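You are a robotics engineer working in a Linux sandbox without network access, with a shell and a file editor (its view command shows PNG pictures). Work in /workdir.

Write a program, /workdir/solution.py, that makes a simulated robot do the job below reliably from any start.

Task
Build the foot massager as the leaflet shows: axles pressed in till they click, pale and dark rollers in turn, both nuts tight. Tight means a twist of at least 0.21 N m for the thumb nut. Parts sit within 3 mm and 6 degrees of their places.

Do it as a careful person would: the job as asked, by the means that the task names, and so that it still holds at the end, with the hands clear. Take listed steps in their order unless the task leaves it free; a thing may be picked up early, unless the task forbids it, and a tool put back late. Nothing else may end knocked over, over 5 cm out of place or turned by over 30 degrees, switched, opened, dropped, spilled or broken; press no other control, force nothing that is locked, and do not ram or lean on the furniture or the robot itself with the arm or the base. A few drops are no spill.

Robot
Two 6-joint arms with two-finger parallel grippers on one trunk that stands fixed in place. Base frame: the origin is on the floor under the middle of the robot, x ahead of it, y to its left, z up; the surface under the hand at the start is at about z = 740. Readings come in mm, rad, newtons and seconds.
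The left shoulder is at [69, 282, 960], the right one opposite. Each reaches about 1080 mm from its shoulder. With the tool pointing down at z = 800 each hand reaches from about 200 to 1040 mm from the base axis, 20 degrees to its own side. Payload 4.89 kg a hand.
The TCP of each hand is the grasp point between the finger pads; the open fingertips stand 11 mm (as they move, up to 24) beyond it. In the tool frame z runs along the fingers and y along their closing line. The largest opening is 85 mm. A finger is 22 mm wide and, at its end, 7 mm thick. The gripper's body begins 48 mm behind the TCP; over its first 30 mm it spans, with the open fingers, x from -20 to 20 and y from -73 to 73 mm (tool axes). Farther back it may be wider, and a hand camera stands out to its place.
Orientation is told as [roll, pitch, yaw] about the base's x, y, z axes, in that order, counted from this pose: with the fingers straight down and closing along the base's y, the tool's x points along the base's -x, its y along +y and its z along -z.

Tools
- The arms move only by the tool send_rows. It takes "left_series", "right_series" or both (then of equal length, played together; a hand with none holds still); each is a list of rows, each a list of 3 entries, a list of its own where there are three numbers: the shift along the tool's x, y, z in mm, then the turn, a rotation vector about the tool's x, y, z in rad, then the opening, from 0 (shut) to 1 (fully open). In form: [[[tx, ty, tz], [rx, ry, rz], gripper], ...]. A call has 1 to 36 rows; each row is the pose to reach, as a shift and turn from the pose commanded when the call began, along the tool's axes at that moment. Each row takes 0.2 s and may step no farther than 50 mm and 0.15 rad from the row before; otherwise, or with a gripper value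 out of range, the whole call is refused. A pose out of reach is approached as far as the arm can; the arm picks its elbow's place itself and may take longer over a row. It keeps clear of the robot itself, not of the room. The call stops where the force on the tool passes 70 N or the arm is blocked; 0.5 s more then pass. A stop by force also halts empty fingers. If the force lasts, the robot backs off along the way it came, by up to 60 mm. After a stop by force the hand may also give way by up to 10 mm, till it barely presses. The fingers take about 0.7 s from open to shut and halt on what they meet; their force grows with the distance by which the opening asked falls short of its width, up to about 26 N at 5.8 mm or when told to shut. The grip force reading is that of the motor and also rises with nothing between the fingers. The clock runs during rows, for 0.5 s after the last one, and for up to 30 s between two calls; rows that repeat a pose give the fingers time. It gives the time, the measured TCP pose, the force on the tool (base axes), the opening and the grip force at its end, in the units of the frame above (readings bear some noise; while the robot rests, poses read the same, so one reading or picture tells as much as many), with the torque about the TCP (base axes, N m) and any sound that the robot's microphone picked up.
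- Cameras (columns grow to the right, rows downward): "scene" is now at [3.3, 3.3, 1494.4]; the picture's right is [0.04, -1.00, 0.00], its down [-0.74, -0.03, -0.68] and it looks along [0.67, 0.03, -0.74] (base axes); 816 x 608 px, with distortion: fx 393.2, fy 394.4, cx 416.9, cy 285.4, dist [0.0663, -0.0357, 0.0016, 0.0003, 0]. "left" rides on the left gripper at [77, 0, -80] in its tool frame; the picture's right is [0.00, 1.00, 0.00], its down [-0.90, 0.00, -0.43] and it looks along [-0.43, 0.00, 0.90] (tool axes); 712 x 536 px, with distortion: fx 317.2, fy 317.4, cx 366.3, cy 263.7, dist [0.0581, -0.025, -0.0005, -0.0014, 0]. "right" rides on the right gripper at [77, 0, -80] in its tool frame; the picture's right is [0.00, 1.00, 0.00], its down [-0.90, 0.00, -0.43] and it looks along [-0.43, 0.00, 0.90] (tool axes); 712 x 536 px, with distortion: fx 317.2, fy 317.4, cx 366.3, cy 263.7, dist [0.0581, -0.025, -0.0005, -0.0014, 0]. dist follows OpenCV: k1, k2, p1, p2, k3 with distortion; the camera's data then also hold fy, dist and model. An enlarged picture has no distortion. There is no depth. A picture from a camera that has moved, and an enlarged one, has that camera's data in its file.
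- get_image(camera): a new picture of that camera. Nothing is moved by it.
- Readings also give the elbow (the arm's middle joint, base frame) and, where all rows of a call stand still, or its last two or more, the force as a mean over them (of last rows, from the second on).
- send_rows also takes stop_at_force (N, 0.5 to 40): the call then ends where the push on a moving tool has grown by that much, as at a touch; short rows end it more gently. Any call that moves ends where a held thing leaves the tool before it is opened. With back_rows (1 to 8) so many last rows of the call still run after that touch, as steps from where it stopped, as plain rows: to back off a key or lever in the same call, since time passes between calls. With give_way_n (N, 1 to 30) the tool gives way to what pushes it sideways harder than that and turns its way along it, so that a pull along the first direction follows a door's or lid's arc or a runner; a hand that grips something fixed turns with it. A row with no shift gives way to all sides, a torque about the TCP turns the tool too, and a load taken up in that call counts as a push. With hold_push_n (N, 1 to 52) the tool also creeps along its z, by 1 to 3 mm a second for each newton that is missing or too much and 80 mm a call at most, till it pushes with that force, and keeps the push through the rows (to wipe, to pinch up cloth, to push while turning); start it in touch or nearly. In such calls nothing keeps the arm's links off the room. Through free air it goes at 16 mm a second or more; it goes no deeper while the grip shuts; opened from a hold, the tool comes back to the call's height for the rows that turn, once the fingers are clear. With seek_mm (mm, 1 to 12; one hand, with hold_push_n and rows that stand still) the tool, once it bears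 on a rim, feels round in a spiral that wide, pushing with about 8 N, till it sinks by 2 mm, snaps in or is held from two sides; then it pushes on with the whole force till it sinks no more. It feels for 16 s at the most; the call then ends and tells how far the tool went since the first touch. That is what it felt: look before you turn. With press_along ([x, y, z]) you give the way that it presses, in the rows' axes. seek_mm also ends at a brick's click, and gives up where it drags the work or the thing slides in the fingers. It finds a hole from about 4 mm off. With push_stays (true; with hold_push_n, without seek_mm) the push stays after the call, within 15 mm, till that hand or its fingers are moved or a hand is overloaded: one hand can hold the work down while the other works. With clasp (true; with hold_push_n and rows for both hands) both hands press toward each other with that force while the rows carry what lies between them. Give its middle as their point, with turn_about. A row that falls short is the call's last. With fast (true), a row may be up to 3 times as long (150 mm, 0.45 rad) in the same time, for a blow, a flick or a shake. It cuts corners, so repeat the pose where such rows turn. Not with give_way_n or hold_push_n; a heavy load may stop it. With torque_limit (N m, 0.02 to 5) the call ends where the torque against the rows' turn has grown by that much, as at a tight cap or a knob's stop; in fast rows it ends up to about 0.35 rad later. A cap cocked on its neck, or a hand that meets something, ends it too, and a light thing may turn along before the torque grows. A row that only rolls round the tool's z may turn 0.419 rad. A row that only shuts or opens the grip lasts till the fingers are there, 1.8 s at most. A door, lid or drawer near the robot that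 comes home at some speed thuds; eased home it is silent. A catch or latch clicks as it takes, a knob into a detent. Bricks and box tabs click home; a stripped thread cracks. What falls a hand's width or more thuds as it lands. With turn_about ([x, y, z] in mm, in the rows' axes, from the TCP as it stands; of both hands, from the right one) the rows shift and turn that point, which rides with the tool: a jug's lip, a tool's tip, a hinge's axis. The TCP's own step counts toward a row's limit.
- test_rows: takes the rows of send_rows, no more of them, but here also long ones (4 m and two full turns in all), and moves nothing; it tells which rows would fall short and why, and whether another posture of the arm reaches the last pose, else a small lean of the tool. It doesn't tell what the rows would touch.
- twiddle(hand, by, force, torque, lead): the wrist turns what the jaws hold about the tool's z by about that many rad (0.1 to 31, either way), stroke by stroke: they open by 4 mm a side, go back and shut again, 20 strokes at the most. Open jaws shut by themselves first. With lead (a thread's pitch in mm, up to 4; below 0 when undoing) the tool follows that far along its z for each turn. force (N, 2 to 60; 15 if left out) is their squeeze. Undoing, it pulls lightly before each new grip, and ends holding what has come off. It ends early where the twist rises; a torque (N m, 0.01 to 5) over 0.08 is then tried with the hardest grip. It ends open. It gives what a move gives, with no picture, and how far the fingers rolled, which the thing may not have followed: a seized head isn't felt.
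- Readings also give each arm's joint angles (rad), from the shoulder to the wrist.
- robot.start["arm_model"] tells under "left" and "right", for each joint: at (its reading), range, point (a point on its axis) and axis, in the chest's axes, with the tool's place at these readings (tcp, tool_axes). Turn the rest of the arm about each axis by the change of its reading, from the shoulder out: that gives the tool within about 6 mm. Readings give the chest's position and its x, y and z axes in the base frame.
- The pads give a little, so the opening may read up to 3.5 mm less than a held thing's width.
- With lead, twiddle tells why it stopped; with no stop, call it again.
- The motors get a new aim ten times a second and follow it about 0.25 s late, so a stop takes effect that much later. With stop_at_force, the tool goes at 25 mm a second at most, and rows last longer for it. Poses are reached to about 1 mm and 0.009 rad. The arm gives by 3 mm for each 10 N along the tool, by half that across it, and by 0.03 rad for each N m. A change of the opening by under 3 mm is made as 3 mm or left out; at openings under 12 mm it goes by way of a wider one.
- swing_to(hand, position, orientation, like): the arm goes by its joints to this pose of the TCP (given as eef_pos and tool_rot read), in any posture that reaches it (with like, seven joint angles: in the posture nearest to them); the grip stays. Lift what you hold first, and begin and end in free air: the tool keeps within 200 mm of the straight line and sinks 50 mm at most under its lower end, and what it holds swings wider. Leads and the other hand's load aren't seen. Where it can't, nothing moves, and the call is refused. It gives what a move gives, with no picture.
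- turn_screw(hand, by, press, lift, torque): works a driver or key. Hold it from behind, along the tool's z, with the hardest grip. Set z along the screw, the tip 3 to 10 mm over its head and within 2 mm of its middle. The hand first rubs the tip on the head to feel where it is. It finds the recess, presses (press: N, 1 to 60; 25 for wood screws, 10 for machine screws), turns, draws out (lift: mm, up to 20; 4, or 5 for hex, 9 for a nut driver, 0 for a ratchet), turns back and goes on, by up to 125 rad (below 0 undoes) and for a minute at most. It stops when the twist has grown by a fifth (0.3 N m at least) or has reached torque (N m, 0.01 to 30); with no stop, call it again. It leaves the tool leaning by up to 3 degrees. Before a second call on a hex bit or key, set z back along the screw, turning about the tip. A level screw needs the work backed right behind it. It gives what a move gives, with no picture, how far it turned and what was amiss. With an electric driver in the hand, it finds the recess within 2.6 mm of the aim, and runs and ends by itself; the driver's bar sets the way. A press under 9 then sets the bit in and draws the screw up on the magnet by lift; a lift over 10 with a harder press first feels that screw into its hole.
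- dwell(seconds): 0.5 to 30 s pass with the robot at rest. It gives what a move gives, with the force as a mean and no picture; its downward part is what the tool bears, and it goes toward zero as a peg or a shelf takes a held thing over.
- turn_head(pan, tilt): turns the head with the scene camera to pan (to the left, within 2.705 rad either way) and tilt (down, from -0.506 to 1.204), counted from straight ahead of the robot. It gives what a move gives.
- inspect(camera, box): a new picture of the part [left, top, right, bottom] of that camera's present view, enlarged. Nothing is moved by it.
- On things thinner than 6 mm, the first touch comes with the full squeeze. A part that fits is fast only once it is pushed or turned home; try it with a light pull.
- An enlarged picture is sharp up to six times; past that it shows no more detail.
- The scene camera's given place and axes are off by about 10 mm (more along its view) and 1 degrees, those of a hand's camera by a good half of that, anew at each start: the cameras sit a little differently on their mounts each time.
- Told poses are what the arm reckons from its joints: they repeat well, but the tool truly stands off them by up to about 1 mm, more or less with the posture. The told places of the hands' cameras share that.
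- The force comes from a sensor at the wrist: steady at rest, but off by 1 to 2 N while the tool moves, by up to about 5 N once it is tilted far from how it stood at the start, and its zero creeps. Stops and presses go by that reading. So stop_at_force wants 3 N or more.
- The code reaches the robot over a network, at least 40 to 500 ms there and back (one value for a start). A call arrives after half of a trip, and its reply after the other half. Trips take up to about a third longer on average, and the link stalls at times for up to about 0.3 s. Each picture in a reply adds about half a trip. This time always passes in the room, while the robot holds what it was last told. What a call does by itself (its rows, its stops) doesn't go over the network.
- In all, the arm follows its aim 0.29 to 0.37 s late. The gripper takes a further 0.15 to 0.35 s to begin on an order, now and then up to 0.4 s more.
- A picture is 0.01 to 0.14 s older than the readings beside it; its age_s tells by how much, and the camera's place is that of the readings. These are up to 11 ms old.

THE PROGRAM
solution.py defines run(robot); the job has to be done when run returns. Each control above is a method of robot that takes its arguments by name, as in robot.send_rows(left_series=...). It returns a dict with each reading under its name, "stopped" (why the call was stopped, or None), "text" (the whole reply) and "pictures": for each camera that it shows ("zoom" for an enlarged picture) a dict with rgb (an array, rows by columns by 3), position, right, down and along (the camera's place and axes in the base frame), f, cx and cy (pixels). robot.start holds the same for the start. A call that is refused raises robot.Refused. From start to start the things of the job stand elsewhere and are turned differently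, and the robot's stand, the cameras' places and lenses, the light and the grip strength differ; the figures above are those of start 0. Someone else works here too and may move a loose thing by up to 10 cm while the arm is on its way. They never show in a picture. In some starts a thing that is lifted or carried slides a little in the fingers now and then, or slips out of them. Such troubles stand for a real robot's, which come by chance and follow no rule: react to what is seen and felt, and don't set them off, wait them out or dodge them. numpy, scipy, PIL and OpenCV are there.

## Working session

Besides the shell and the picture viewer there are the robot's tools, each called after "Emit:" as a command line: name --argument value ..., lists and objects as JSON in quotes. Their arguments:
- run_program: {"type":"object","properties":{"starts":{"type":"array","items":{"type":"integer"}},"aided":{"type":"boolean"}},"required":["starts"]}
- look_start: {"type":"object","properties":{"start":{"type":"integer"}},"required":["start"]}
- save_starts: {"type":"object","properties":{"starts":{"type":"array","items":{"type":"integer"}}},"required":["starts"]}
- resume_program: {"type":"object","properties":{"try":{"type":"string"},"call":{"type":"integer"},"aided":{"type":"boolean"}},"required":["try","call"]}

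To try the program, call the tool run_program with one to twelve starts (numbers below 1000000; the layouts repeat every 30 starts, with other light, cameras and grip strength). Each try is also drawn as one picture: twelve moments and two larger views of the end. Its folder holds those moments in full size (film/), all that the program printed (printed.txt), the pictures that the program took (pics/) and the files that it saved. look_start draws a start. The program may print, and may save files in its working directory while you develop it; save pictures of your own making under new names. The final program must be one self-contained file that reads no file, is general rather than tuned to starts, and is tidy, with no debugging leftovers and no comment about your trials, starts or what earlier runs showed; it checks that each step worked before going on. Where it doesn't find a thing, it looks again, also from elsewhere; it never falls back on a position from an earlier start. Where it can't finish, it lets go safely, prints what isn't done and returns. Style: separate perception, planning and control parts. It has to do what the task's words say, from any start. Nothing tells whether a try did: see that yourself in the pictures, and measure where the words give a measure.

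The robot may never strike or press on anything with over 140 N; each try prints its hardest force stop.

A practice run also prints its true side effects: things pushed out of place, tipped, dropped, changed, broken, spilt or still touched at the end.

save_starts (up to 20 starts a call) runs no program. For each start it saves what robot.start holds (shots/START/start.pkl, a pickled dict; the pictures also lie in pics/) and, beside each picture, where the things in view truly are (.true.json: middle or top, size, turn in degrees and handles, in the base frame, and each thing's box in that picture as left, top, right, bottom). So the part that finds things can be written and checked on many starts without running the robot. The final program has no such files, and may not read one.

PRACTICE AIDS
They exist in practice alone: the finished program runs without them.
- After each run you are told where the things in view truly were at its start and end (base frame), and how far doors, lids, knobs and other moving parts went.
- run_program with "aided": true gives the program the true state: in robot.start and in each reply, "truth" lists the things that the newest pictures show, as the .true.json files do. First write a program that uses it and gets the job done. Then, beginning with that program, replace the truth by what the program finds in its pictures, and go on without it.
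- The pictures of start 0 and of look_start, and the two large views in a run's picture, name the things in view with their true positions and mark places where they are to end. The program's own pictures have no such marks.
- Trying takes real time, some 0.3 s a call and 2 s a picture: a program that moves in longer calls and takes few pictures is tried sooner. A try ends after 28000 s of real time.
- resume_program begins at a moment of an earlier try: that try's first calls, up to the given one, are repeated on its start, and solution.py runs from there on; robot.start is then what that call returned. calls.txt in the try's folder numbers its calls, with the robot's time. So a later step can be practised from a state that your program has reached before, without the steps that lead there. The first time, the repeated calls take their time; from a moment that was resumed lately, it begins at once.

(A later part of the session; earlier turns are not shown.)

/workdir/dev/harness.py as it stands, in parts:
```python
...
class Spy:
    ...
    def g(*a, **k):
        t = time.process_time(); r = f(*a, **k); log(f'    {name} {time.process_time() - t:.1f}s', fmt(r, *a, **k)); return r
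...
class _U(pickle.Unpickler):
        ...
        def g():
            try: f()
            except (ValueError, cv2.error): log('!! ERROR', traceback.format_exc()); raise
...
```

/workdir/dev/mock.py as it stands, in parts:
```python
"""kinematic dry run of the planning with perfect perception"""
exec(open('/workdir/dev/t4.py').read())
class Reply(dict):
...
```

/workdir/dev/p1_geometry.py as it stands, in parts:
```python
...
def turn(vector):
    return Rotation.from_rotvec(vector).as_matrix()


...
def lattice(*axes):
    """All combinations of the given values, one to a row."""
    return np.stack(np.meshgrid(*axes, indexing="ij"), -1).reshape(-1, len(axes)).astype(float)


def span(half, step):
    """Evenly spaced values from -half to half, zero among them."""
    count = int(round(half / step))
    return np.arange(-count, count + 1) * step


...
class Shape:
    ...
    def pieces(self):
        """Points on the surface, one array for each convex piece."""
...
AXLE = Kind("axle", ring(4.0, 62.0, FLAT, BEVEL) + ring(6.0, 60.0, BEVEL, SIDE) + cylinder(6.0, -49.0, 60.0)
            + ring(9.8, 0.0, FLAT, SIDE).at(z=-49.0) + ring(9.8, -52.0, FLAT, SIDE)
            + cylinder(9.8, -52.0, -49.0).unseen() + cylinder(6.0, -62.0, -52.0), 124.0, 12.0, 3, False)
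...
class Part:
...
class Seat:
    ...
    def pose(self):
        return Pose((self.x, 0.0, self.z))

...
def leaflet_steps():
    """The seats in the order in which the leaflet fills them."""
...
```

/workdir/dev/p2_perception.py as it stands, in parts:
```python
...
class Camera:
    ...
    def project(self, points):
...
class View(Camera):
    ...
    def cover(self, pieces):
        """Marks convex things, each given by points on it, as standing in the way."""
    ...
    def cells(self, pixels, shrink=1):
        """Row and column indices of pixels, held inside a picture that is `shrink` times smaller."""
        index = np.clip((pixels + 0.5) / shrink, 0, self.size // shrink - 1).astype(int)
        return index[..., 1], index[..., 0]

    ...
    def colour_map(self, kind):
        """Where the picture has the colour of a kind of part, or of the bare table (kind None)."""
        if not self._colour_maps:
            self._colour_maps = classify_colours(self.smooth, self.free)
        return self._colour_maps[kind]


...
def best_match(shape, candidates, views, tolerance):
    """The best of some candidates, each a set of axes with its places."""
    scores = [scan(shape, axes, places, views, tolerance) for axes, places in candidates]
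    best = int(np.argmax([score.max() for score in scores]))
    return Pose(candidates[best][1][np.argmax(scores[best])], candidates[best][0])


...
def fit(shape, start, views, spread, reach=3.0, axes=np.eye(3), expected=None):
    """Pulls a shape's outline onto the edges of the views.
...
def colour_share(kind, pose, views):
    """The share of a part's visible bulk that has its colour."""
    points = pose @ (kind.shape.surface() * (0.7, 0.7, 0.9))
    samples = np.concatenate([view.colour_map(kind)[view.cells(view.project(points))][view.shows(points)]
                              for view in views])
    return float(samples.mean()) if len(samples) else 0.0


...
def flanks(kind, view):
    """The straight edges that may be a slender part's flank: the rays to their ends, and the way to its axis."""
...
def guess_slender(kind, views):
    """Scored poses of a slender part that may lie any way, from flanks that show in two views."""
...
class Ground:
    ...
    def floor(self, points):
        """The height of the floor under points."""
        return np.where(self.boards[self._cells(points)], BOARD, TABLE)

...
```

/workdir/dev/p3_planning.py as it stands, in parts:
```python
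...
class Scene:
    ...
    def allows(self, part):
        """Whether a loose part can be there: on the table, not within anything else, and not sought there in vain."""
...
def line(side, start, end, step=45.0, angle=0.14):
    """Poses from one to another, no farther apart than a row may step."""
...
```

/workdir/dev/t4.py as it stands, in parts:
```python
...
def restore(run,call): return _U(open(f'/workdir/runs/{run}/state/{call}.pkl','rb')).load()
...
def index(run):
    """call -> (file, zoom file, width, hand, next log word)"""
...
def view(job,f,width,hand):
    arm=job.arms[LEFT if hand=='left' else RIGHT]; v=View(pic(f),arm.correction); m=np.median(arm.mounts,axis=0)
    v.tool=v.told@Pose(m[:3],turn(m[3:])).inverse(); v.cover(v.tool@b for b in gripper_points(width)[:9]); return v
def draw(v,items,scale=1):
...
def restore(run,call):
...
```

```bash
cd /workdir; L=runs/020_start19/log.txt; awk -v a=618 -v b=650 '{ if (match($0,/^  #[0-9]+/)) n=substr($0,4,RLENGTH-3)+0 } n>=a && n<=b' $L | cut -c1-150 | uniq | head -n 60; cat > dev/x.py <<'E'
exec(open('/workdir/dev/t4.py').read())
run='020_start19'; I=index(run); job=restore(run,633); sc=job.scene
part=[p for p in sc.loose if p.kind is AXLE][0]; print(part.pose.p,part.pose.axis)
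cs=[c for c in sorted(I) if 633<c<=694 and I[c][3]=='left']; print(cs)
ims=[]
for c in cs[:12]:
    v=view(job,I[c][0],85,'left'); v.cover(replace(sc,loose=[p for p in sc.loose if p is not part]).pieces(rails=False))
    ims.append(cv2.resize(draw(v,[(AXLE.shape,part.pose)]),None,fx=.6,fy=.6,interpolation=cv2.INTER_AREA))
cv2.imwrite('v/a19.png',np.vstack([np.hstack(ims[k:k+4]) for k in (0,4,8)]))
E
python3 dev/x.py
```

```text
  #618 test left hand would fall short: row 17, 18, 19 (row 17: joint 6 at its end (1 is at the shoulder); short by 2.0 mm and 1.868 rad; another post
  #619 test left hand would fall short: row 13, 14, 15 (row 13: joint 3 at its end (1 is at the shoulder); short by 8.0 mm and 5.498 rad; another post
  #621 1536.8 send l n5  [868.9, 476.1, 948.4] [0.002, 0.002, -1.452] F [-1.0, 0.1, 0.0] M 0.0 w 20.3 0.0  
  #622 1538.5 send l n2  [868.9, 476.1, 948.2] [0.0, 0.002, -1.452] F [-0.9, 0.1, -0.1] M 0.0 w 26.4 0.2  
  #623 1545.4 send l n29 {'stop_at_force': 6.0} [869.1, 475.9, 813.4] [0.0, 0.002, -1.452] F [-0.5, 0.0, 0.4] M 0.02 w 26.4 0.1  
  #624 look d[-0.03  0.33  0.05] r[ 1.49 -1.1  -1.8 ]
    confirm_part 0.1s axle [869.26 476.42 749.8 ] t90 d[ 0.41  1.47 -0.75] r[-21.47  -2.6   -5.16]
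  #625 1547.7 send l n2  [869.2, 477.7, 797.2] [-0.003, -0.024, -1.452] F [-0.4, -0.1, 1.0] M 0.01 w 26.4 0.1  
  #626 1550.3 send l n7 {'stop_at_force': 6.0} [869.4, 478.0, 767.4] [-0.002, -0.024, -1.452] F [-0.5, 0.1, 0.8] M 0.01 w 26.4 0.1  
  #627 1552.2 send l n1  [869.4, 478.0, 767.4] [-0.003, -0.024, -1.452] F [-0.4, 0.2, 0.6] M 0.01 w 11.6 45.0  
    plan_placements 0.1s (-1.34 0 0.3) (-1.08 0 0.4) (-1.61 0 0.8)
  #629 1555.3 send l n6  [869.0, 475.9, 804.1] [0.002, 0.002, -1.452] F [-0.7, -0.1, -0.4] M -0.01 w 11.6 44.4  
  #630 1557.6 send l n6 {'stop_at_force': 6.0} [869.2, 476.0, 780.0] [0.002, 0.002, -1.452] F [-0.9, -0.1, 0.6] M 0.02 w 11.6 44.6  
  #631 1560.2 send l n7 {'stop_at_force': 4.0} [868.8, 476.0, 768.6] [0.002, 0.0, -1.452] F [-1.2, -0.3, 1.4] M 0.01 w 11.6 45.3 stopped in row 7 (lef
  #632 1561.9 send l n1  [868.9, 476.0, 768.6] [0.002, 0.0, -1.452] F [-0.9, -0.3, 0.4] M 0.02 w 20.3 0.1  
  #633 1563.4 send l n2  [868.5, 476.3, 813.4] [0.002, 0.0, -1.452] F [-0.5, -0.2, 0.5] M 0.0 w 20.3 0.1  
!! SETBACK the axle can't be taken the right way
== recover left axle (call 633, t 1563.4)
  #634 1565.0 send l n1  [868.5, 476.4, 813.3] [0.002, 0.0, -1.452] F [-0.6, -0.3, 0.1] M 0.0 w 29.3 0.1  
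  #635 1566.4 send l n2  [869.2, 476.0, 858.1] [0.004, 0.0, -1.452] F [-0.4, 0.1, 0.6] M 0.0 w 29.3 0.0  
  #636 1568.6 send l n5  [867.7, 476.0, 1004.0] [0.004, 0.0, -1.452] F [-0.6, 0.0, 0.4] M 0.01 w 29.3 0.0  
  #637 1572.1 send l n12  [692.7, 124.5, 1003.4] [-0.004, -0.004, 0.002] F [-0.5, 0.3, 0.5] M 0.01 w 85.3 0.0  
  #638 look d[ 0.35 -0.5  -0.55] r[-4.92 -3.67  1.78]
  #639 1576.0 send l n10  [811.5, 294.6, 1014.2] [0.002, -0.002, 0.002] F [-0.6, -0.5, 0.2] M 0.01 w 85.3 0.0  
  #640 look d[-0.36 -0.24 -0.05] r[ 1.28 -2.36  1.36]
  #641 1579.4 send l n8  [781.6, 445.1, 1014.0] [0.004, -0.005, -0.892] F [-0.5, -1.0, 0.0] M 0.0 w 85.3 0.0  
  #642 1581.5 send l n5 {'stop_at_force': 6.0} [781.5, 445.0, 994.0] [0.004, -0.003, -0.9] F [-0.4, 0.1, 0.9] M 0.0 w 85.3 0.1  
  #643 look d[-0.94  0.47 -0.02] r[-0.91 -5.48 -0.04]
  #644 1584.9 send l n8  [661.4, 434.6, 993.9] [0.002, -0.004, 0.002] F [-0.2, 0.2, 0.5] M -0.02 w 85.3 0.1  
  #645 look d[-0.64 -0.13 -0.62] r[ 2.31 -2.63  0.48]
    track_level 0.3s 4 s0.68 v1.00
    track_level 0.2s 110 s0.68 v1.00
    track_level 1.0s 20 s0.68 v1.00
    track_level 3.8s 120 s0.67 v1.00
    track_assembly 5.5s d[ 0.13 -0.31 -0.11] r[-0.13 -0.26 -0.65] at [754.14   3.92 757.52]
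    seated_match 0.0s left axle s0.08 v1.00 c0.69 d[-0.32 -0.23 -0.18]
    find_rail 1.8s s0.95 v0.68 [581.75  -3.11 760.22]
    find_parts 1.3s dark roller up=True want 3: [([723.0, 372.0, 760.0], 0), ([692.0, 236.0, 759.0], 0), ([688.0, 299.0, 760.0], 0)]
    find_parts 1.2s pale roller up=True want 3: [([595.0, 215.0, 760.0], 0), ([616.0, 383.0, 760.0], 0), ([611.0, 303.0, 760.0], 0)]
    find_parts 1.8s axle up=True want 1: []
    find_parts 4.7s axle up=False want 1: []
  #646 1605.8 send l n11  [450.0, 474.8, 1049.3] [0.002, -0.004, 0.0] F [-0.2, -0.3, 0.1] M 0.0 w 85.3 0.0  
  #647 1609.3 send r n11  [715.4, -172.5, 1049.4] [-0.003, 0.0, 0.0] F [0.2, -0.6, 0.5] M -0.01 w 85.3 0.1  
  #648 1612.5 send r n10 {'stop_at_force': 6.0} [715.2, -172.3, 1005.1] [-0.002, -0.002, 0.0] F [0.2, -0.3, 0.9] M -0.02 w 85.3 0.0  
  #649 look d[-0.47 -0.   -0.54] r[-2.47 -1.14 -0.18]
  #650 1616.4 send r n10  [835.3, -342.8, 1016.0] [-0.002, 0.0, 0.0] F [0.1, 0.1, 0.6] M -0.02 w 85.3 0.1  
[869.26 476.42 749.8 ] [-0.12  0.99  0.  ]
[638, 640, 643, 645, 678, 680, 683, 685, 688, 690, 692, 694]
```

View /workdir/v/a19.png

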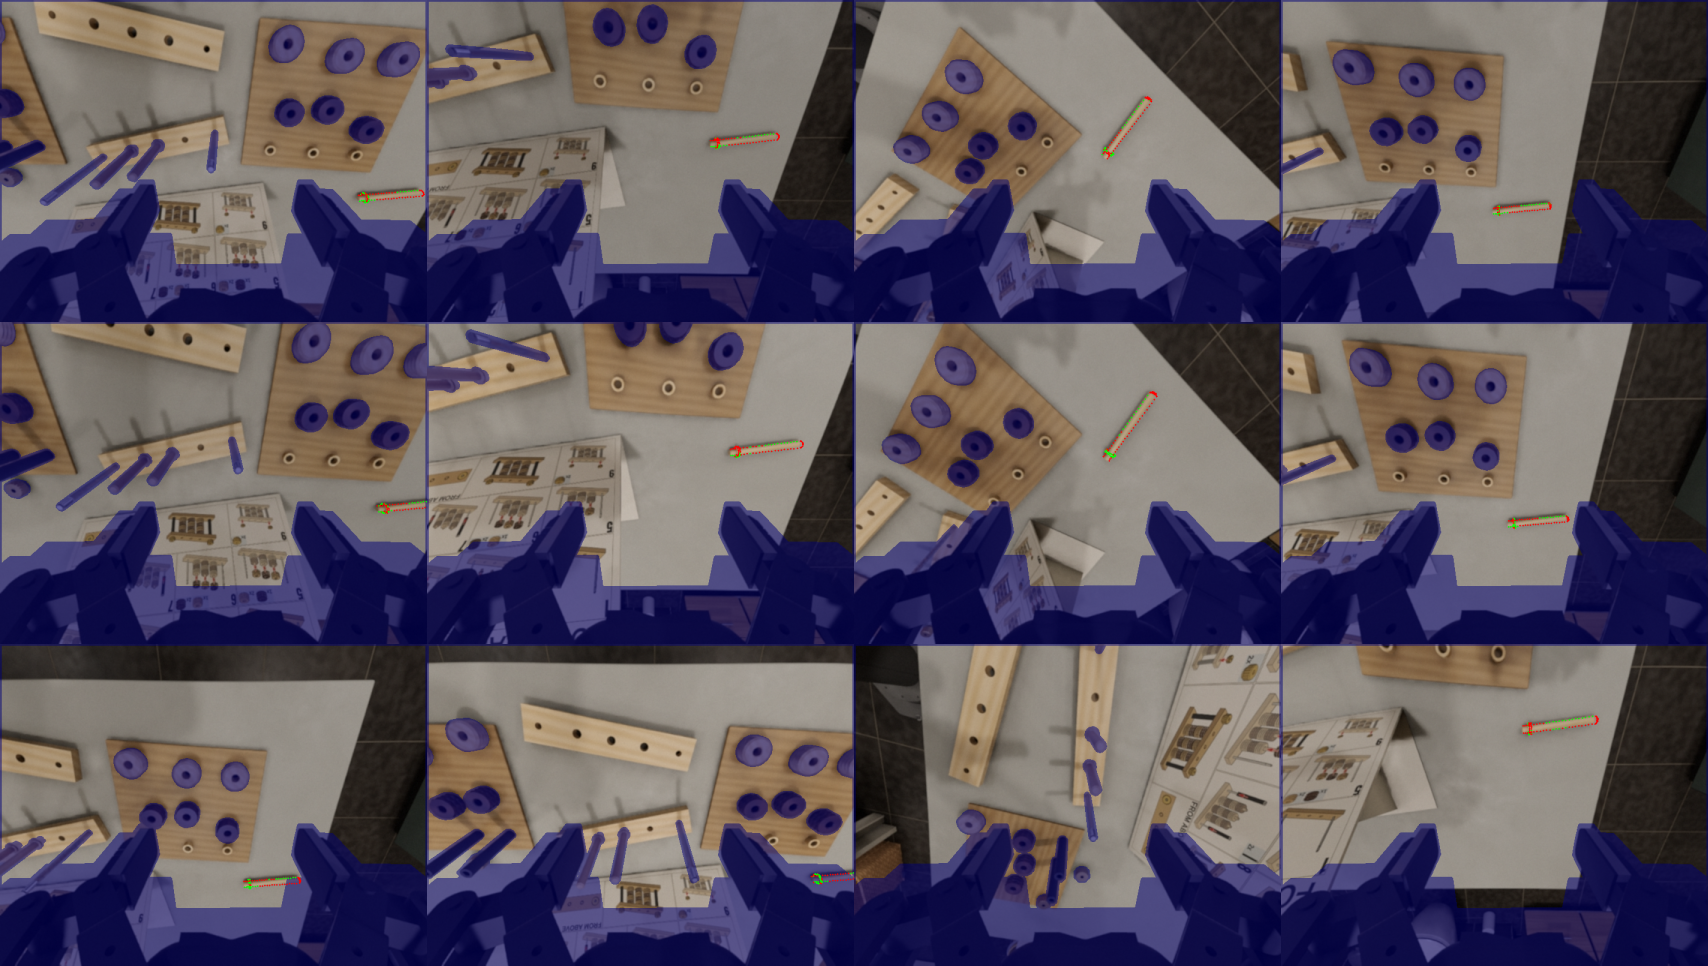

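```bash
cd /workdir; cat > dev/x.py <<'E'
exec(open('/workdir/dev/t4.py').read())
run='020_start19'; I=index(run)
for c0 in (633,252,170):
  job=restore(run,c0); sc=job.scene
  part=[p for p in sc.loose if p.kind is AXLE][0]; print(part.pose.p,part.pose.axis)
  sc.loose.remove(part)
  cs=[c for c in sorted(I) if c0<c and I[c][3]=='left'][:4]; print(cs)
  V=[view(job,I[c][0],85,'left') for c in cs]
  for v in V: v.colour_map(None); v.cover(sc.pieces(rails=False))
  m=fit(AXLE.shape,best_match(AXLE.shape,[(turn(np.cross(Z,part.pose.axis)*.04)@part.pose.R,part.pose.p+lattice(span(6,1),span(6,1),[-3]))],V,1.5),V,(5,5,5,.05,.05,.05)); print('fit',m.pose.p,m.pose.axis,m.support,m.seen,colour_share(AXLE,m.pose,V),sc.allows(Part(AXLE,m.pose)))
  for v in V:
    F=[(r,i) for e,r,i in flanks(AXLE,v) if abs(i@(m.pose.p-e)-6)<4 and abs(i@m.pose.axis)<.1]
    px=v.project(m.pose@(span(40,10)[:,None]*Z))
    print(len(F),v.smooth[v.cells(px)].mean(0),v.smooth[v.cells(px+(0,15))].mean(0),v.colour_map(AXLE)[v.cells(px)].mean(), fit(AXLE.shape,m.pose,[v],(.1,.1,.1,.001,.001,.001)).support)
  G=sorted(guess_slender(AXLE,V),key=lambda g:-g[0])
  print(len(G),[(round(s,2),p.p.round()) for s,p in G[:6]],[ (k,round(s,2)) for k,(s,p) in enumerate(G) if np.linalg.norm(p.p-m.pose.p)<15])
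  if c0==633:
    ims=[]
    for v in V:
        u=v.project(m.pose.p).astype(int); im=v.rgb[:,:,::-1].copy(); im2=im.copy()
        for l in cv2.createLineSegmentDetector().detect(cv2.cvtColor(v.rgb,cv2.COLOR_RGB2GRAY))[0].reshape(-1,2,2): cv2.line(im2,tuple(l[0].round().astype(int).tolist()),tuple(l[1].round().astype(int).tolist()),(0,0,255),1)
        cut=lambda a:cv2.resize(cv2.getRectSubPix(a,(140,140),(float(u[0]),float(u[1]))),None,fx=2.5,fy=2.5,interpolation=cv2.INTER_CUBIC)
        ims.append(np.vstack([cut(im),cut(im2),cut(cv2.cvtColor(v.colour_map(AXLE)*255,cv2.COLOR_GRAY2BGR))]))
    cv2.imwrite('v/a19.png',np.hstack(ims))
E
python3 dev/x.py
```

```text
[869.26 476.42 749.8 ] [-0.12  0.99  0.  ]
[638, 640, 643, 645]
fit [869.39 474.89 746.71] [-0.11  0.99 -0.05] 0.5150653123855591 1.0 0.9979674796747967 True
2 [158.79 136.98 108.36] [141.95 135.63 127.51] 1.0 0.5219475626945496
2 [161.21 141.   114.27] [130.02 124.39 116.78] 1.0 0.5679839253425598
2 [179.88 158.07 128.67] [138.35 131.42 122.1 ] 1.0 0.49265748262405396
2 [161.54 140.12 112.1 ] [144.92 139.09 131.12] 1.0 0.49085938930511475
174 [(np.float64(0.36), array([871., 477., 745.])), (np.float64(0.36), array([870., 475., 747.])), (np.float64(0.36), array([871., 476., 745.])), (np.float64(0.36), array([871., 476., 746.])), (np.float64(0.36), array([871., 476., 746.])), (np.float64(0.35), array([870., 476., 746.]))] [(0, np.float64(0.36)), (1, np.float64(0.36)), (2, np.float64(0.36)), (3, np.float64(0.36)), (4, np.float64(0.36)), (5, np.float64(0.35)), (6, np.float64(0.35)), (7, np.float64(0.35)), (8, np.float64(0.33)), (9, np.float64(0.33)), (10, np.float64(0.32)), (12, np.float64(0.29)), (13, np.float64(0.29)), (14, np.float64(0.29)), (15, np.float64(0.29)), (16, np.float64(0.29)), (17, np.float64(0.28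)), (18, np.float64(0.28)), (19, np.float64(0.28)), (20, np.float64(0.28)), (21, np.float64(0.27)), (22, np.float64(0.27)), (23, np.float64(0.27)), (24, np.float64(0.27)), (25, np.float64(0.27)), (33, np.float64(0.25))]
[879.26 336.42 749.8 ] [0.42 0.91 0.  ]
[257, 259, 262, 264]
fit [880.5  335.76 745.31] [ 0.43  0.9  -0.05] 0.5331816673278809 1.0 0.9973474801061007 True
0 [67.89 60.71 52.99] [51.04 45.64 40.86] 0.1111111111111111 0.7020807266235352
2 [183.63 160.94 131.42] [145.75 139.33 130.93] 1.0 0.5248199105262756
2 [172.32 150.   120.72] [131.77 125.61 117.38] 1.0 0.4952421486377716
2 [167.13 145.2  117.01] [149.03 142.93 134.5 ] 1.0 0.491693377494812
132 [(np.float64(0.39), array([881., 336., 747.])), (np.float64(0.39), array([881., 337., 745.])), (np.float64(0.39), array([880., 336., 747.])), (np.float64(0.38), array([881., 338., 746.])), (np.float64(0.31), array([888., 345., 741.])), (np.float64(0.31), array([887., 346., 743.]))] [(0, np.float64(0.39)), (1, np.float64(0.39)), (2, np.float64(0.39)), (3, np.float64(0.38)), (4, np.float64(0.31)), (5, np.float64(0.31)), (6, np.float64(0.29)), (7, np.float64(0.29))]
[879.26 326.42 749.8 ] [0.45 0.9  0.  ]
[175, 177, 180, 182]
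fit [879.38 325.9  745.92] [ 0.46  0.89 -0.06] 0.5796404480934143 1.0 0.9939759036144579 True
0 [191.16 166.49 132.43] [58.72 52.73 47.55] 1.0 0.7198125123977661
2 [182.19 159.27 128.83] [144.38 137.89 129.51] 1.0 0.5505130290985107
2 [166.56 143.95 114.7 ] [135.93 129.92 121.59] 1.0 0.5390592813491821
2 [161.7  140.97 113.47] [141.   135.39 126.91] 1.0 0.5288695096969604
186 [(np.float64(0.41), array([880., 327., 746.])), (np.float64(0.41), array([879., 326., 747.])), (np.float64(0.4), array([879., 327., 747.])), (np.float64(0.4), array([879., 328., 747.])), (np.float64(0.39), array([879., 326., 747.])), (np.float64(0.32), array([886., 336., 744.]))] [(0, np.float64(0.41)), (1, np.float64(0.41)), (2, np.float64(0.4)), (3, np.float64(0.4)), (4, np.float64(0.39)), (5, np.float64(0.32)), (6, np.float64(0.32)), (7, np.float64(0.32)), (8, np.float64(0.32)), (9, np.float64(0.31)), (10, np.float64(0.29)), (11, np.float64(0.28))]
```

View /workdir/v/a19.png

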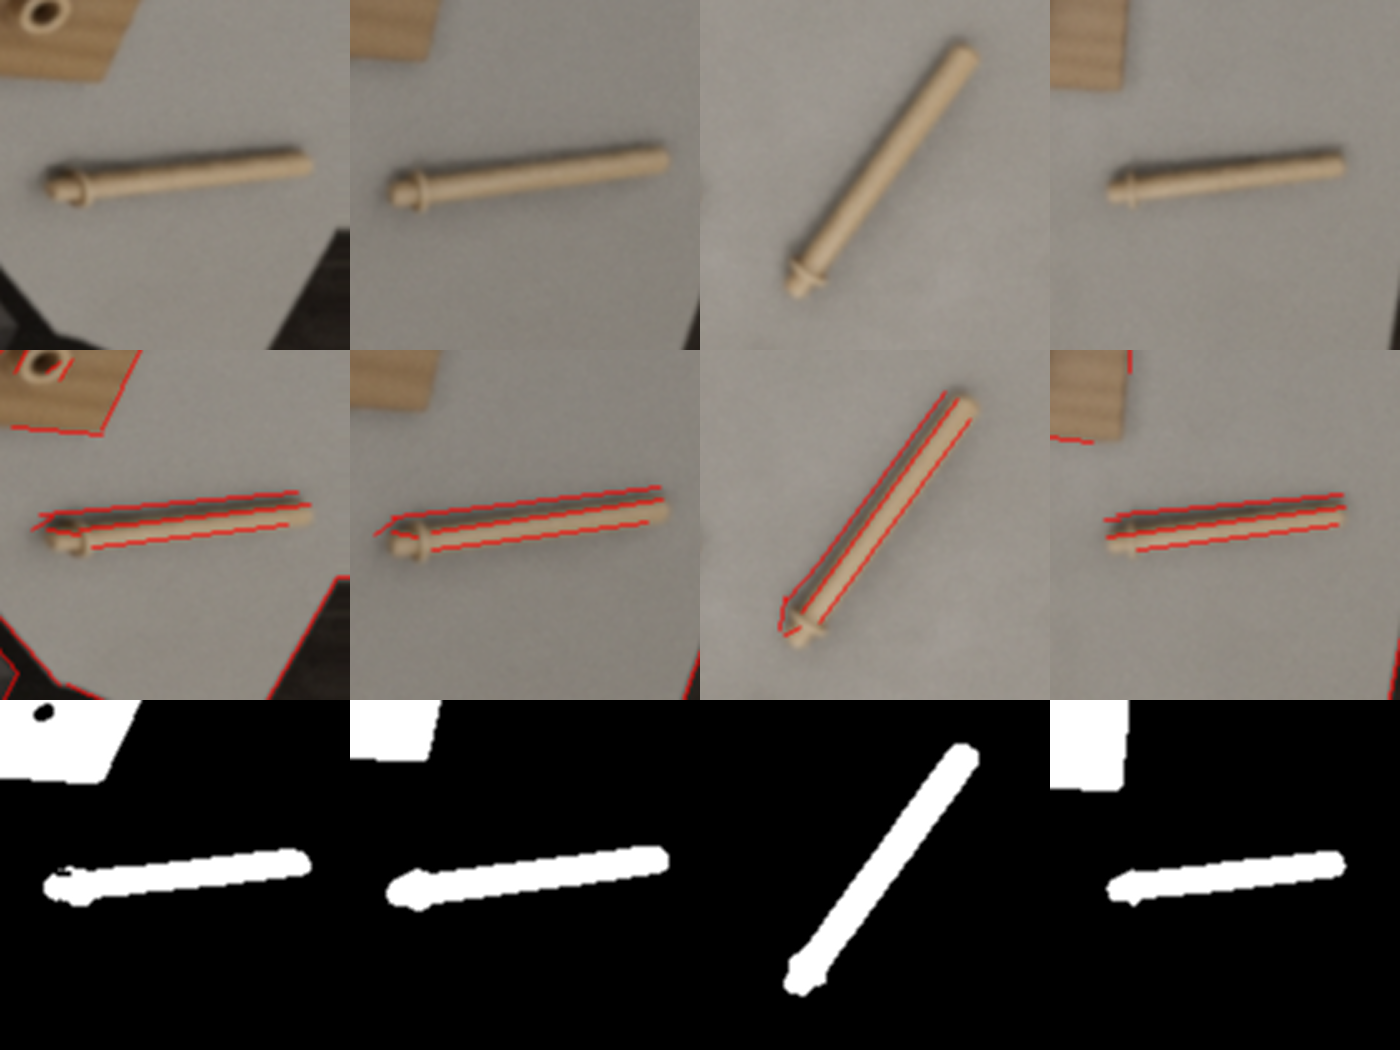

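```bash
cd /workdir; for f in runs/01[5-9]_*/log.txt runs/020_*/log.txt; do n=$(grep -c ' test ' $f); [ $n -gt 0 ] && echo "$f $n"; done; grep -h ' test ' runs/01[7-9]_*/log.txt runs/020_*/log.txt | sed -E 's/row [0-9, ]+\(/(/' | cut -c1-130 | awk '{ $1=""; print }' | sed -E 's/row [0-9]+//' | sort | uniq -c | sort -rn | head -n 40; L=runs/020_start19/log.txt; awk -v a=291 -v b=303 '{ if (match($0,/^  #[0-9]+/)) n=substr($0,4,RLENGTH-3)+0 } n>=a && n<=b' $L | cut -c1-170 | uniq | head -n 50
```

```text
runs/019_start14/log.txt 5
runs/020_start19/log.txt 3
      1  test left hand would fall short: (: joint 6 at its end (1 is at the shoulder); short by 4.0 mm and 1.85 rad; another
      1  test left hand would fall short: (: joint 6 at its end (1 is at the shoulder); short by 3.0 mm and 1.798 rad; another
      1  test left hand would fall short: (: joint 6 at its end (1 is at the shoulder); short by 2.0 mm and 1.868 rad; another
      1  test left hand would fall short: (: joint 6 at its end (1 is at the shoulder); short by 2.0 mm and 1.815 rad; another
      1  test left hand would fall short: (: joint 6 at its end (1 is at the shoulder); short by 2.0 mm and 1.78 rad; another
      1  test left hand would fall short: (: joint 6 at its end (1 is at the shoulder); short by 12.0 mm and 1.78 rad; another
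      1  test left hand would fall short: (: joint 6 at its end (1 is at the shoulder); short by 1.0 mm and 1.693 rad; another
      1  test left hand would fall short: (: joint 3 at its end (1 is at the shoulder); short by 8.0 mm and 5.498 rad; another
  #291 look d[ 0.31 -0.38  0.01] r[-1.78  1.75  1.55]
  #292 732.5 send r n15  [909.0, -402.8, 1045.3] [-0.002, -0.002, 0.0] F [0.2, 0.2, 0.4] M -0.01 w 85.3 0.1  
  #293 look d[ 0.15  0.32 -0.34] r[-2.45 -0.98 -0.08]
    track_level 0.3s 4 s0.73 v1.00
    track_level 0.2s 110 s0.73 v1.00
    track_level 0.7s 20 s0.73 v1.00
    track_level 2.1s 120 s0.73 v1.00
    track_assembly 3.4s d[0.16 0.22 0.06] r[0.01 0.1  0.29] at [754.88   2.5  757.8 ]
    seated_match 0.0s left axle s0.12 v1.00 c0.51 d[-0.07  0.03  0.08]
    find_rail 2.8s s0.99 v1.00 [580.34  -8.17 757.7 ]
    find_parts 3.7s sleeve up=True want 2: [([761.0, -221.0, 799.0], 0), ([761.0, -281.0, 799.0], 0)]
    find_parts 0.9s dark roller up=True want 3: [([694.0, -300.0, 760.0], 0), ([681.0, -236.0, 760.0], 0), ([681.0, -369.0, 759.0], 0)]
    find_parts 2.0s pale roller up=True want 3: [([575.0, -218.0, 760.0], 0), ([603.0, -396.0, 760.0], 0), ([603.0, -316.0, 760.0], 0)]
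    find_parts 13.2s nut up=False want 2: [([828.0, -303.0, 750.0], 0), ([761.0, -411.0, 757.0], 0)]
    find_parts 2.3s axle up=True want 1: []
    find_parts 22.0s axle up=False want 1: [([880.0, 334.0, 748.0], 92)]
== left axle (call 293, t 732.5)
  #294 767.2 send r n15  [450.0, -483.6, 1050.1] [-0.002, -0.002, 0.0] F [0.3, 0.1, 0.1] M 0.0 w 85.3 0.1  
  #296 771.4 send l n12  [846.3, 260.7, 1049.2] [0.005, 0.0, -0.436] F [-0.7, 0.2, -0.1] M 0.0 w 0.0 34.8  
  #297 779.6 send l n36 {'stop_at_force': 6.0} [846.4, 261.3, 873.1] [0.005, -0.002, -0.436] F [-0.2, 0.1, 0.8] M -0.01 w 0.0 34.3  
  #298 783.2 send l n12 {'stop_at_force': 6.0} [846.4, 261.2, 818.9] [0.005, -0.002, -0.436] F [-0.2, -0.3, 0.6] M 0.0 w 0.0 34.4  
  #299 786.2 send l n10 {'stop_at_force': 6.0} [846.2, 261.0, 773.9] [0.005, -0.002, -0.436] F [-0.6, -0.3, 0.3] M 0.0 w 0.0 34.2  
  #300 790.0 send l n13 {'stop_at_force': 5.0} [870.4, 312.4, 773.8] [0.005, -0.002, -0.436] F [-0.7, -0.4, 0.1] M 0.0 w 0.0 34.4  
  #301 791.5 send l n2  [870.0, 312.4, 818.9] [0.005, -0.002, -0.436] F [-0.5, 0.1, -0.1] M 0.0 w 0.0 34.2  
!! SETBACK the axle can't be taken where it lay
== recover left axle (call 301, t 791.5)
  #302 793.1 send l n1  [870.1, 312.5, 818.5] [0.005, -0.002, -0.436] F [-0.5, 0.0, -0.3] M 0.0 w 9.9 0.0  
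  #303 794.8 send l n2  [869.9, 312.3, 863.9] [0.005, -0.002, -0.436] F [-0.3, -0.3, 0.0] M -0.01 w 9.9 0.0  
```

```bash
cd /workdir; L=runs/020_start18/log.txt; grep -B22 -A22 SETBACK $L | cut -c1-200;  L=runs/020_start17/log.txt; grep -E '^== .*axle|SETBACK|thud|find_parts.*axle|confirm.*axle' $L | cut -c1-200
```

```text
    confirm_part 0.1s pale roller [622.15 366.1  760.06] t0 d[ 0.43 -0.11 -0.31] r[0. 0. 0.]
  #138 292.5 send l n2  [622.6, 365.7, 807.0] [0.002, 0.005, 0.036] F [-0.2, -0.5, 0.3] M 0.03 w 56.4 0.0  
  #139 294.7 send l n7 {'stop_at_force': 6.0} [622.4, 366.3, 777.1] [0.002, 0.005, 0.036] F [0.1, -0.9, 0.4] M 0.03 w 56.4 0.1  
  #140 296.9 send l n1  [622.3, 366.2, 777.2] [0.002, 0.002, 0.036] F [-0.1, -0.9, 0.9] M 0.02 w 42.0 40.8  
    plan_placements 0.5s (-1.14 37 16.5) (-0.87 37 16.7) (-1.40 37 16.9)
    plan_placements 0.4s (-1.14 37 16.5) (-0.87 37 16.7) (-1.40 37 16.9)
  #142 303.3 send l n19  [735.0, 94.3, 936.9] [0.0, -0.002, -1.136] F [-0.4, 0.1, 0.4] M 0.02 w 42.0 40.0  
  #143 304.7 send l n3 {'stop_at_force': 6.0} [734.9, 94.7, 927.9] [0.0, -0.002, -1.136] F [-0.4, -0.5, 0.3] M 0.03 w 42.0 40.1  
  #144 look d[-0.23  0.19  0.17] r[-0.56 -1.1  -0.32]
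    locate_held 0.2s s0.93 v0.81 d[0.21 0.44 0.27] r[-2.24 -2.16 -0.01] grip [ 0.21  0.44 17.1 ]
    track_level 0.3s 4 s0.78 v0.61
    track_level 0.2s 110 s0.78 v0.61
    track_assembly 0.6s d[-0.11  0.41  0.62] r[0.42 0.37 0.95] at [744.81  73.58 757.59]
  #146 306.8 send l n2  [722.2, 120.2, 908.6] [0.0, -0.002, -1.136] F [-0.3, -0.9, 0.1] M 0.03 w 42.0 40.4  
  #147 311.1 send l n18 {'stop_at_force': 7.0} [722.4, 120.1, 827.0] [0.0, -0.002, -1.136] F [-0.7, -0.6, 0.0] M 0.04 w 42.0 40.0  
  #148 312.2 send l n1  [722.4, 120.1, 826.9] [0.0, -0.002, -1.136] F [-0.7, -0.3, 0.5] M 0.03 w 50.8 0.0  
  #149 313.4 send l n2  [722.4, 120.5, 871.6] [0.0, -0.002, -1.136] F [-0.3, -0.9, -0.3] M 0.02 w 50.8 0.0  
  #150 look d[-0.14  0.16 -0.11] r[-1.02 -0.99 -0.49]
    track_level 0.3s 4 s0.72 v0.87
    track_level 0.2s 110 s0.72 v0.87
    track_assembly 0.5s d[ 0.03 -0.32 -0.66] r[-0.31 -0.37 -1.27] at [744.84  73.26 756.92]
    seated_match 0.0s left pale roller of layer 1 s0.45 v1.00 c0.37 d[-0.57 -0.1   0.39]
!! SETBACK the left pale roller of layer 1 doesn't show in its place
== recover left pale roller of layer 1 (call 150, t 313.4)
  #151 315.4 send l n1  [722.4, 120.5, 871.4] [0.0, -0.002, -1.136] F [-0.6, -1.0, -0.6] M 0.03 w 59.6 0.0  
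  #152 316.8 send l n3  [722.5, 120.2, 917.0] [0.0, -0.002, -1.136] F [0.8, -0.4, 0.4] M 0.02 w 59.6 0.1  
  #153 318.4 send l n4  [722.8, 120.2, 1023.9] [0.0, -0.002, -1.136] F [-0.2, -0.2, -0.6] M 0.01 w 59.6 0.0  
  #154 321.1 send l n10  [716.7, 203.5, 1023.4] [0.001, -0.002, 0.002] F [0.4, 0.0, 0.0] M 0.02 w 85.2 0.0  
  #155 look d[ 0.93  0.17 -0.17] r[ 1.97 -2.17  1.73]
  #156 324.1 send l n10  [835.7, 373.5, 1033.9] [0.001, -0.002, 0.002] F [0.1, -1.0, 0.5] M 0.03 w 85.2 0.0  
  #157 look d[-0.02  0.01  0.39] r[ 1.88 -1.63  0.88]
  #158 326.6 send l n8  [805.3, 523.1, 1034.1] [-0.002, 0.002, -0.903] F [0.6, -1.1, 0.0] M 0.03 w 85.2 0.1  
  #159 328.6 send l n6 {'stop_at_force': 6.0} [805.6, 523.3, 1013.6] [-0.001, 0.002, -0.9] F [-0.2, -0.9, 0.4] M 0.04 w 85.2 0.1  
  #160 look d[-0.32 -0.09 -0.05] r[ 0.08  2.68 -1.01]
  #161 331.1 send l n8  [686.0, 513.2, 1013.8] [-0.002, -0.002, 0.0] F [0.7, -1.0, 0.0] M 0.03 w 85.2 0.0  
  #162 look d[ 0.04 -0.05  0.26] r[-0.57 -1.86  0.13]
    track_level 0.4s 4 s0.79 v1.00
    track_level 0.2s 110 s0.79 v1.00
    track_assembly 0.7s d[-0.48  0.17  0.65] r[ 0.6  -0.43  1.  ] at [744.35  73.43 757.57]
    seated_match 0.0s left pale roller of layer 1 s0.64 v1.00 c0.72 d[-0.32 -0.06  0.06]
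    find_rail 1.6s s0.99 v1.00 [616.98  65.56 757.55]
    find_parts 1.3s dark roller up=True want 2: [([721.0, 439.0, 760.0], 0), ([702.0, 358.0, 760.0], 0)]
    find_parts 0.8s pale roller up=True want 2: [([617.0, 446.0, 760.0], 0)]
    find_parts 27.3s pale roller up=False want 1: []
== right dark roller of layer 2 (call 162, t 331.1)
    find_parts 3.8s axle up=True want 3: [([698.0, 303.0, 810.0], 0), ([704.0, 463.0, 810.0], 0), ([701.0, 383.0, 810.0], 0)]
== right axle (call 54, t 146.8)
    confirm_part 0.3s axle [697.56 302.97 809.83] t0 d[-0.07 -0.01 -0.18] r[0. 0. 0.]
== middle axle (call 73, t 185.7)
    confirm_part 0.3s axle [700.68 382.93 810.2 ] t0 d[ 0.4   0.21 -0.47] r[0. 0. 0.]
== left axle (call 92, t 226.7)
    confirm_part 0.3s axle [704.25 462.82 810.28] t0 d[-0.12  0.12 -0.42] r[0. 0. 0.]
!! SETBACK the axle is not in the hand
== recover left axle (call 102, t 250.0)
    find_parts 1.4s axle up=True want 1: [([664.0, 219.0, 800.0], 0)]
== left axle (call 112, t 264.9)
    confirm_part 0.3s axle [664.46 219.36 800.38] t0 d[-0.33 -0.83 -0.27] r[0. 0. 0.]
```

```bash
cd /workdir; L=runs/019_start14/log.txt; awk -v a=97 -v b=156 '{ if (match($0,/^  #[0-9]+/)) n=substr($0,4,RLENGTH-3)+0 } n>=a && n<=b' $L | grep -v track_ | cut -c1-150 | uniq | head -n 90; cat > dev/x.py <<'E'
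exec(open('/workdir/dev/t4.py').read())
job=restore('020_start19',293); sc=job.scene; seat=leaflet_steps()[2]
part=[p for p in sc.loose if p.kind is AXLE][0]; print(sc.ground.floor(part.pose@(span(60,20)[:,None]*Z)))
for r in ('020_start19','019_start14'):
  j=restore(r,min(int(os.path.basename(f)[:-4]) for f in glob.glob(f'/workdir/runs/{r}/state/*.pkl'))); print(j.scene.middle)
E
python3 dev/x.py
```

```text
  #97 257.9 send l n1  [679.3, 27.1, 861.3] [0.0, 0.0, -1.579] F [-0.3, 0.1, 0.0] M 0.01 w 20.3 0.1  
  #98 259.2 send l n3  [679.0, 28.1, 898.0] [0.0, 0.0, -1.579] F [0.2, -0.3, -0.1] M 0.0 w 20.3 0.0  
  #99 look d[-0.08  0.3   0.21] r[1.31 1.7  2.11]
    seated_match 0.0s middle axle s0.75 v1.00 c0.98 d[-0.24  0.11 -0.31]
== left axle (call 99, t 259.2)
  #101 262.5 send l n3  [679.0, 28.0, 949.5] [0.0, 0.0, -1.579] F [0.0, 0.0, -0.2] M 0.01 w 20.3 0.0  
  #102 267.1 send l n19  [600.8, 164.4, 949.6] [0.0, -0.117, 0.618] F [0.1, -0.3, 0.0] M 0.02 w 26.5 0.1  
  #103 273.6 send l n29 {'stop_at_force': 6.0} [601.4, 164.2, 812.6] [0.0, -0.117, 0.616] F [-0.2, 0.2, 0.4] M 0.03 w 26.5 0.0  
  #104 look d[-0.   0.2  0.9] r[-0.4   1.08  0.68]
    confirm_part 0.3s axle [640.98 192.27 749.09] t97 d[ 0.77  1.44 -0.09] r[-0.29  1.26 -4.15]
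  #105 275.3 send l n2  [603.0, 167.3, 796.9] [0.0, -0.117, 0.607] F [0.1, 0.1, 0.7] M 0.03 w 26.5 0.0  
  #106 277.6 send l n8 {'stop_at_force': 6.0} [605.9, 169.0, 766.9] [0.0, -0.117, 0.607] F [-0.3, 0.0, 0.9] M 0.04 w 26.5 0.2  
  #107 278.9 send l n1  [605.9, 169.0, 766.9] [0.0, -0.117, 0.607] F [-0.3, -0.2, 1.0] M 0.03 w 12.0 28.4  
    plan_placements 0.3s (-1.58 0 0.5) (-1.32 0 0.6) (-1.84 0 1.0)
  #109 287.4 send l n27  [834.8, 438.9, 881.4] [0.0, 0.0, -1.484] F [-0.9, -0.5, 0.0] M 0.02 w 12.0 28.5  
  #110 292.4 send l n21 {'stop_at_force': 6.0} [834.7, 439.0, 784.7] [0.0, 0.0, -1.484] F [-0.5, 0.0, 0.0] M 0.02 w 12.0 28.5  
  #111 294.6 send l n7 {'stop_at_force': 4.0} [835.0, 439.0, 771.1] [0.0, 0.0, -1.484] F [0.0, -0.1, 0.6] M 0.02 w 12.0 28.2  
  #112 295.9 send l n1  [835.0, 439.0, 771.1] [0.0, 0.0, -1.484] F [-0.2, -0.3, 0.2] M 0.02 w 21.6 0.2  
  #113 297.0 send l n2  [834.4, 439.1, 816.4] [0.0, 0.0, -1.484] F [0.1, -0.2, -0.4] M -0.01 w 21.6 0.0  
    plan_placements 0.1s (1.30 0 5.4) (-0.27 0 5.6) (-0.01 0 5.9)
    plan_placements 0.1s (-0.27 0 6.1) (-0.01 0 6.4) (0.25 0 8.7)
    plan_placements 0.1s (-0.27 0 6.6) (-0.01 0 6.9) (0.25 0 9.0)
  #114 test left hand would fall short: row 17, 18, 19 (row 17: joint 6 at its end (1 is at the shoulder); short by 2.0 mm and 1.815 rad; another post
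  #115 test left hand would fall short: row 12, 13, 14 (row 12: joint 6 at its end (1 is at the shoulder); short by 3.0 mm and 1.798 rad; another post
  #116 test left hand would fall short: row 12, 13, 14 (row 12: joint 6 at its end (1 is at the shoulder); short by 2.0 mm and 1.78 rad; another postu
  #117 test left hand would fall short: row 13, 14, 15 (row 13: joint 6 at its end (1 is at the shoulder); short by 1.0 mm and 1.693 rad; another post
  #119 300.8 send l n4  [834.8, 439.0, 948.5] [0.0, 0.0, -1.484] F [0.3, 0.4, 0.5] M 0.01 w 21.6 0.1  
  #120 302.6 send l n2  [838.6, 397.9, 948.5] [0.0, 0.0, -1.484] F [-0.3, 0.1, -0.2] M 0.03 w 26.5 0.1  
  #121 309.2 send l n29 {'stop_at_force': 6.0} [838.6, 397.6, 813.3] [0.0, 0.0, -1.484] F [-0.5, -0.7, 0.8] M 0.01 w 26.5 0.1  
  #122 look d[ 0.28 -0.59  0.05] r[ 0.05  0.13 -0.51]
    confirm_part 0.1s axle [838.23 397.66 749.8 ] t90 d[ 0.4   3.09 -0.95] r[-10.78  -0.94   6.25]
  #123 310.6 send l n2  [838.9, 401.7, 796.9] [0.0, -0.009, -1.484] F [-0.1, -0.4, 0.2] M 0.03 w 26.5 0.0  
  #124 312.7 send l n7 {'stop_at_force': 6.0} [839.2, 401.6, 767.4] [0.0, -0.009, -1.484] F [0.1, -0.3, 0.3] M 0.02 w 26.5 0.1  
  #125 314.3 send l n1  [839.2, 401.6, 767.3] [0.0, -0.009, -1.475] F [-0.1, -0.5, 0.6] M 0.04 w 11.7 28.6  
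    plan_placements 0.2s (-1.58 0 0.5) (-1.32 0 0.6) (-1.84 0 1.0)
  #127 316.9 send l n6  [838.0, 398.1, 804.2] [0.002, 0.0, -1.475] F [-0.4, 0.5, -0.4] M -0.01 w 11.7 28.8  
  #128 318.9 send l n6 {'stop_at_force': 6.0} [838.3, 398.1, 780.0] [0.002, 0.0, -1.475] F [0.0, -0.2, 0.4] M 0.02 w 11.7 28.6  
  #129 321.0 send l n7 {'stop_at_force': 4.0} [838.1, 398.0, 767.6] [0.002, -0.004, -1.475] F [-0.5, 0.1, 2.8] M 0.01 w 11.7 29.1  
  #130 322.4 send l n1  [838.2, 398.1, 766.3] [0.002, -0.004, -1.475] F [0.1, 0.1, 0.6] M 0.02 w 20.3 0.0  
  #131 323.5 send l n2  [838.7, 398.1, 811.6] [0.003, -0.004, -1.475] F [0.0, 0.0, -0.3] M -0.02 w 20.3 0.1  
    plan_placements 0.1s (1.30 0 5.4) (-0.27 0 5.6) (-0.01 0 5.9)
    plan_placements 0.1s (-0.27 0 6.1) (-0.01 0 6.4) (0.25 0 8.7)
    plan_placements 0.1s (-0.27 0 6.6) (-0.01 0 6.9) (0.25 0 9.0)
  #132 test left hand would fall short: row 19 (row 19: joint 6 at its end (1 is at the shoulder); short by 12.0 mm and 1.78 rad; another posture of t
  #134 326.8 send l n5  [838.6, 398.1, 957.9] [0.002, -0.004, -1.475] F [-0.8, -0.2, -0.3] M 0.01 w 20.3 0.1  
  #135 333.1 send l n28  [831.3, 473.8, 958.7] [-0.309, 0.627, 1.171] F [-0.1, -1.0, -0.6] M -0.05 w 26.5 0.0  
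  #136 334.9 send l n5  [830.4, 484.5, 957.8] [0.004, 0.785, 1.665] F [0.4, -1.2, -0.8] M -0.11 w 26.5 0.1  
  #137 342.3 send l n33 {'stop_at_force': 6.0} [830.5, 484.4, 798.2] [0.004, 0.785, 1.663] F [-0.3, -1.5, 0.2] M -0.04 w 26.5 0.0  
  #138 look d[-0.24  0.57 -0.44] r[ 0.12  1.22 -2.79]
    confirm_part 0.3s axle [838.23 397.66 749.8 ] t90 d[-0.2  -1.97 -1.22] r[ 7.25  0.68 -2.97]
  #139 343.9 send l n2  [831.6, 471.3, 787.9] [0.004, 0.777, 1.663] F [-0.3, -0.7, -0.3] M -0.03 w 26.5 0.0  
  #140 346.1 send l n7 {'stop_at_force': 6.0} [833.8, 450.5, 766.3] [0.004, 0.777, 1.663] F [-0.5, -0.9, -0.2] M -0.01 w 26.5 0.0  
  #141 347.6 send l n1  [833.7, 450.5, 766.3] [0.004, 0.777, 1.663] F [-0.5, -1.0, -0.3] M -0.01 w 12.0 28.6  
    plan_placements 0.1s (-0.27 0 6.1) (-0.01 0 6.4) (0.25 0 8.0)
  #143 358.6 send l n36  [708.9, 157.2, 928.9] [-0.489, -0.562, 0.276] F [0.3, 0.1, 0.3] M -0.05 w 12.0 28.7  
  #144 360.5 send l n6  [676.5, 79.4, 928.9] [0.002, -0.787, -0.271] F [1.3, 0.5, 0.7] M -0.11 w 12.0 29.5  
  #145 362.7 send l n7 {'stop_at_force': 6.0} [676.3, 79.4, 900.7] [0.002, -0.787, -0.271] F [0.9, -0.3, 1.3] M -0.01 w 12.0 28.6  
  #146 look d[-0.72  0.25 -0.14] r[ 2.52 -0.7   4.35]
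    locate_held 0.5s s0.89 v0.87 d[-0.06  0.05  2.4 ] r[-10.38  38.01  11.43] grip [26.38  0.05 53.85]
  #148 364.8 send l n2  [673.8, 81.3, 902.8] [-0.021, -0.824, -0.255] F [1.1, 0.1, 0.9] M -0.06 w 12.0 28.6  
  #149 look d[-0.42  0.3  -0.53] r[ 3.61 -0.55  2.61]
    locate_held 0.5s s0.85 v0.87 d[-0.04  0.03  0.03] r[-0.14  2.88  0.15] grip [26.35  0.08 53.89]
  #151 367.0 send l n2  [659.4, 85.1, 883.1] [-0.021, -0.824, -0.255] F [1.1, 0.2, 1.3] M -0.06 w 12.0 29.0  
  #152 370.0 send l n10 {'stop_at_force': 7.0} [659.4, 84.7, 865.2] [-0.021, -0.829, -0.255] F [0.7, 0.0, 3.2] M -0.01 w 12.0 28.8 stopped in row 10 (
  #153 372.8 send l n10 {'stop_at_force': 30.0} [660.0, 84.7, 856.6] [-0.017, -0.85, -0.255] F [0.3, 0.8, 17.4] M -0.04 w 11.7 28.7  {'heard': 'snap'}
  #154 374.9 send l n1  [659.8, 84.7, 856.6] [-0.017, -0.85, -0.257] F [1.2, 0.1, 1.3] M -0.06 w 20.3 0.0  
  #155 376.3 send l n3  [627.8, 94.1, 879.4] [-0.021, -0.827, -0.253] F [0.9, 0.6, 1.1] M -0.12 w 20.3 0.1  
  #156 look d[-0.11  0.09 -0.05] r[ 2.1  -4.47  4.42]
    seated_match 0.0s left axle s0.86 v1.00 c1.00 d[ 0.33 -0.02 -0.28]
== right pale roller of layer 1 (call 156, t 376.3)
    plan_placements 0.5s (1.56 37 16.7) (1.30 37 16.8) (1.82 37 17.2)
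    plan_placements 0.6s (-1.58 37 16.7) (-1.32 37 16.8) (-1.84 37 17.1)
[748. 748. 748. 748. 748. 748. 748.]
[669.26  -3.58 740.  ]
[618.23  27.66 740.  ]
```

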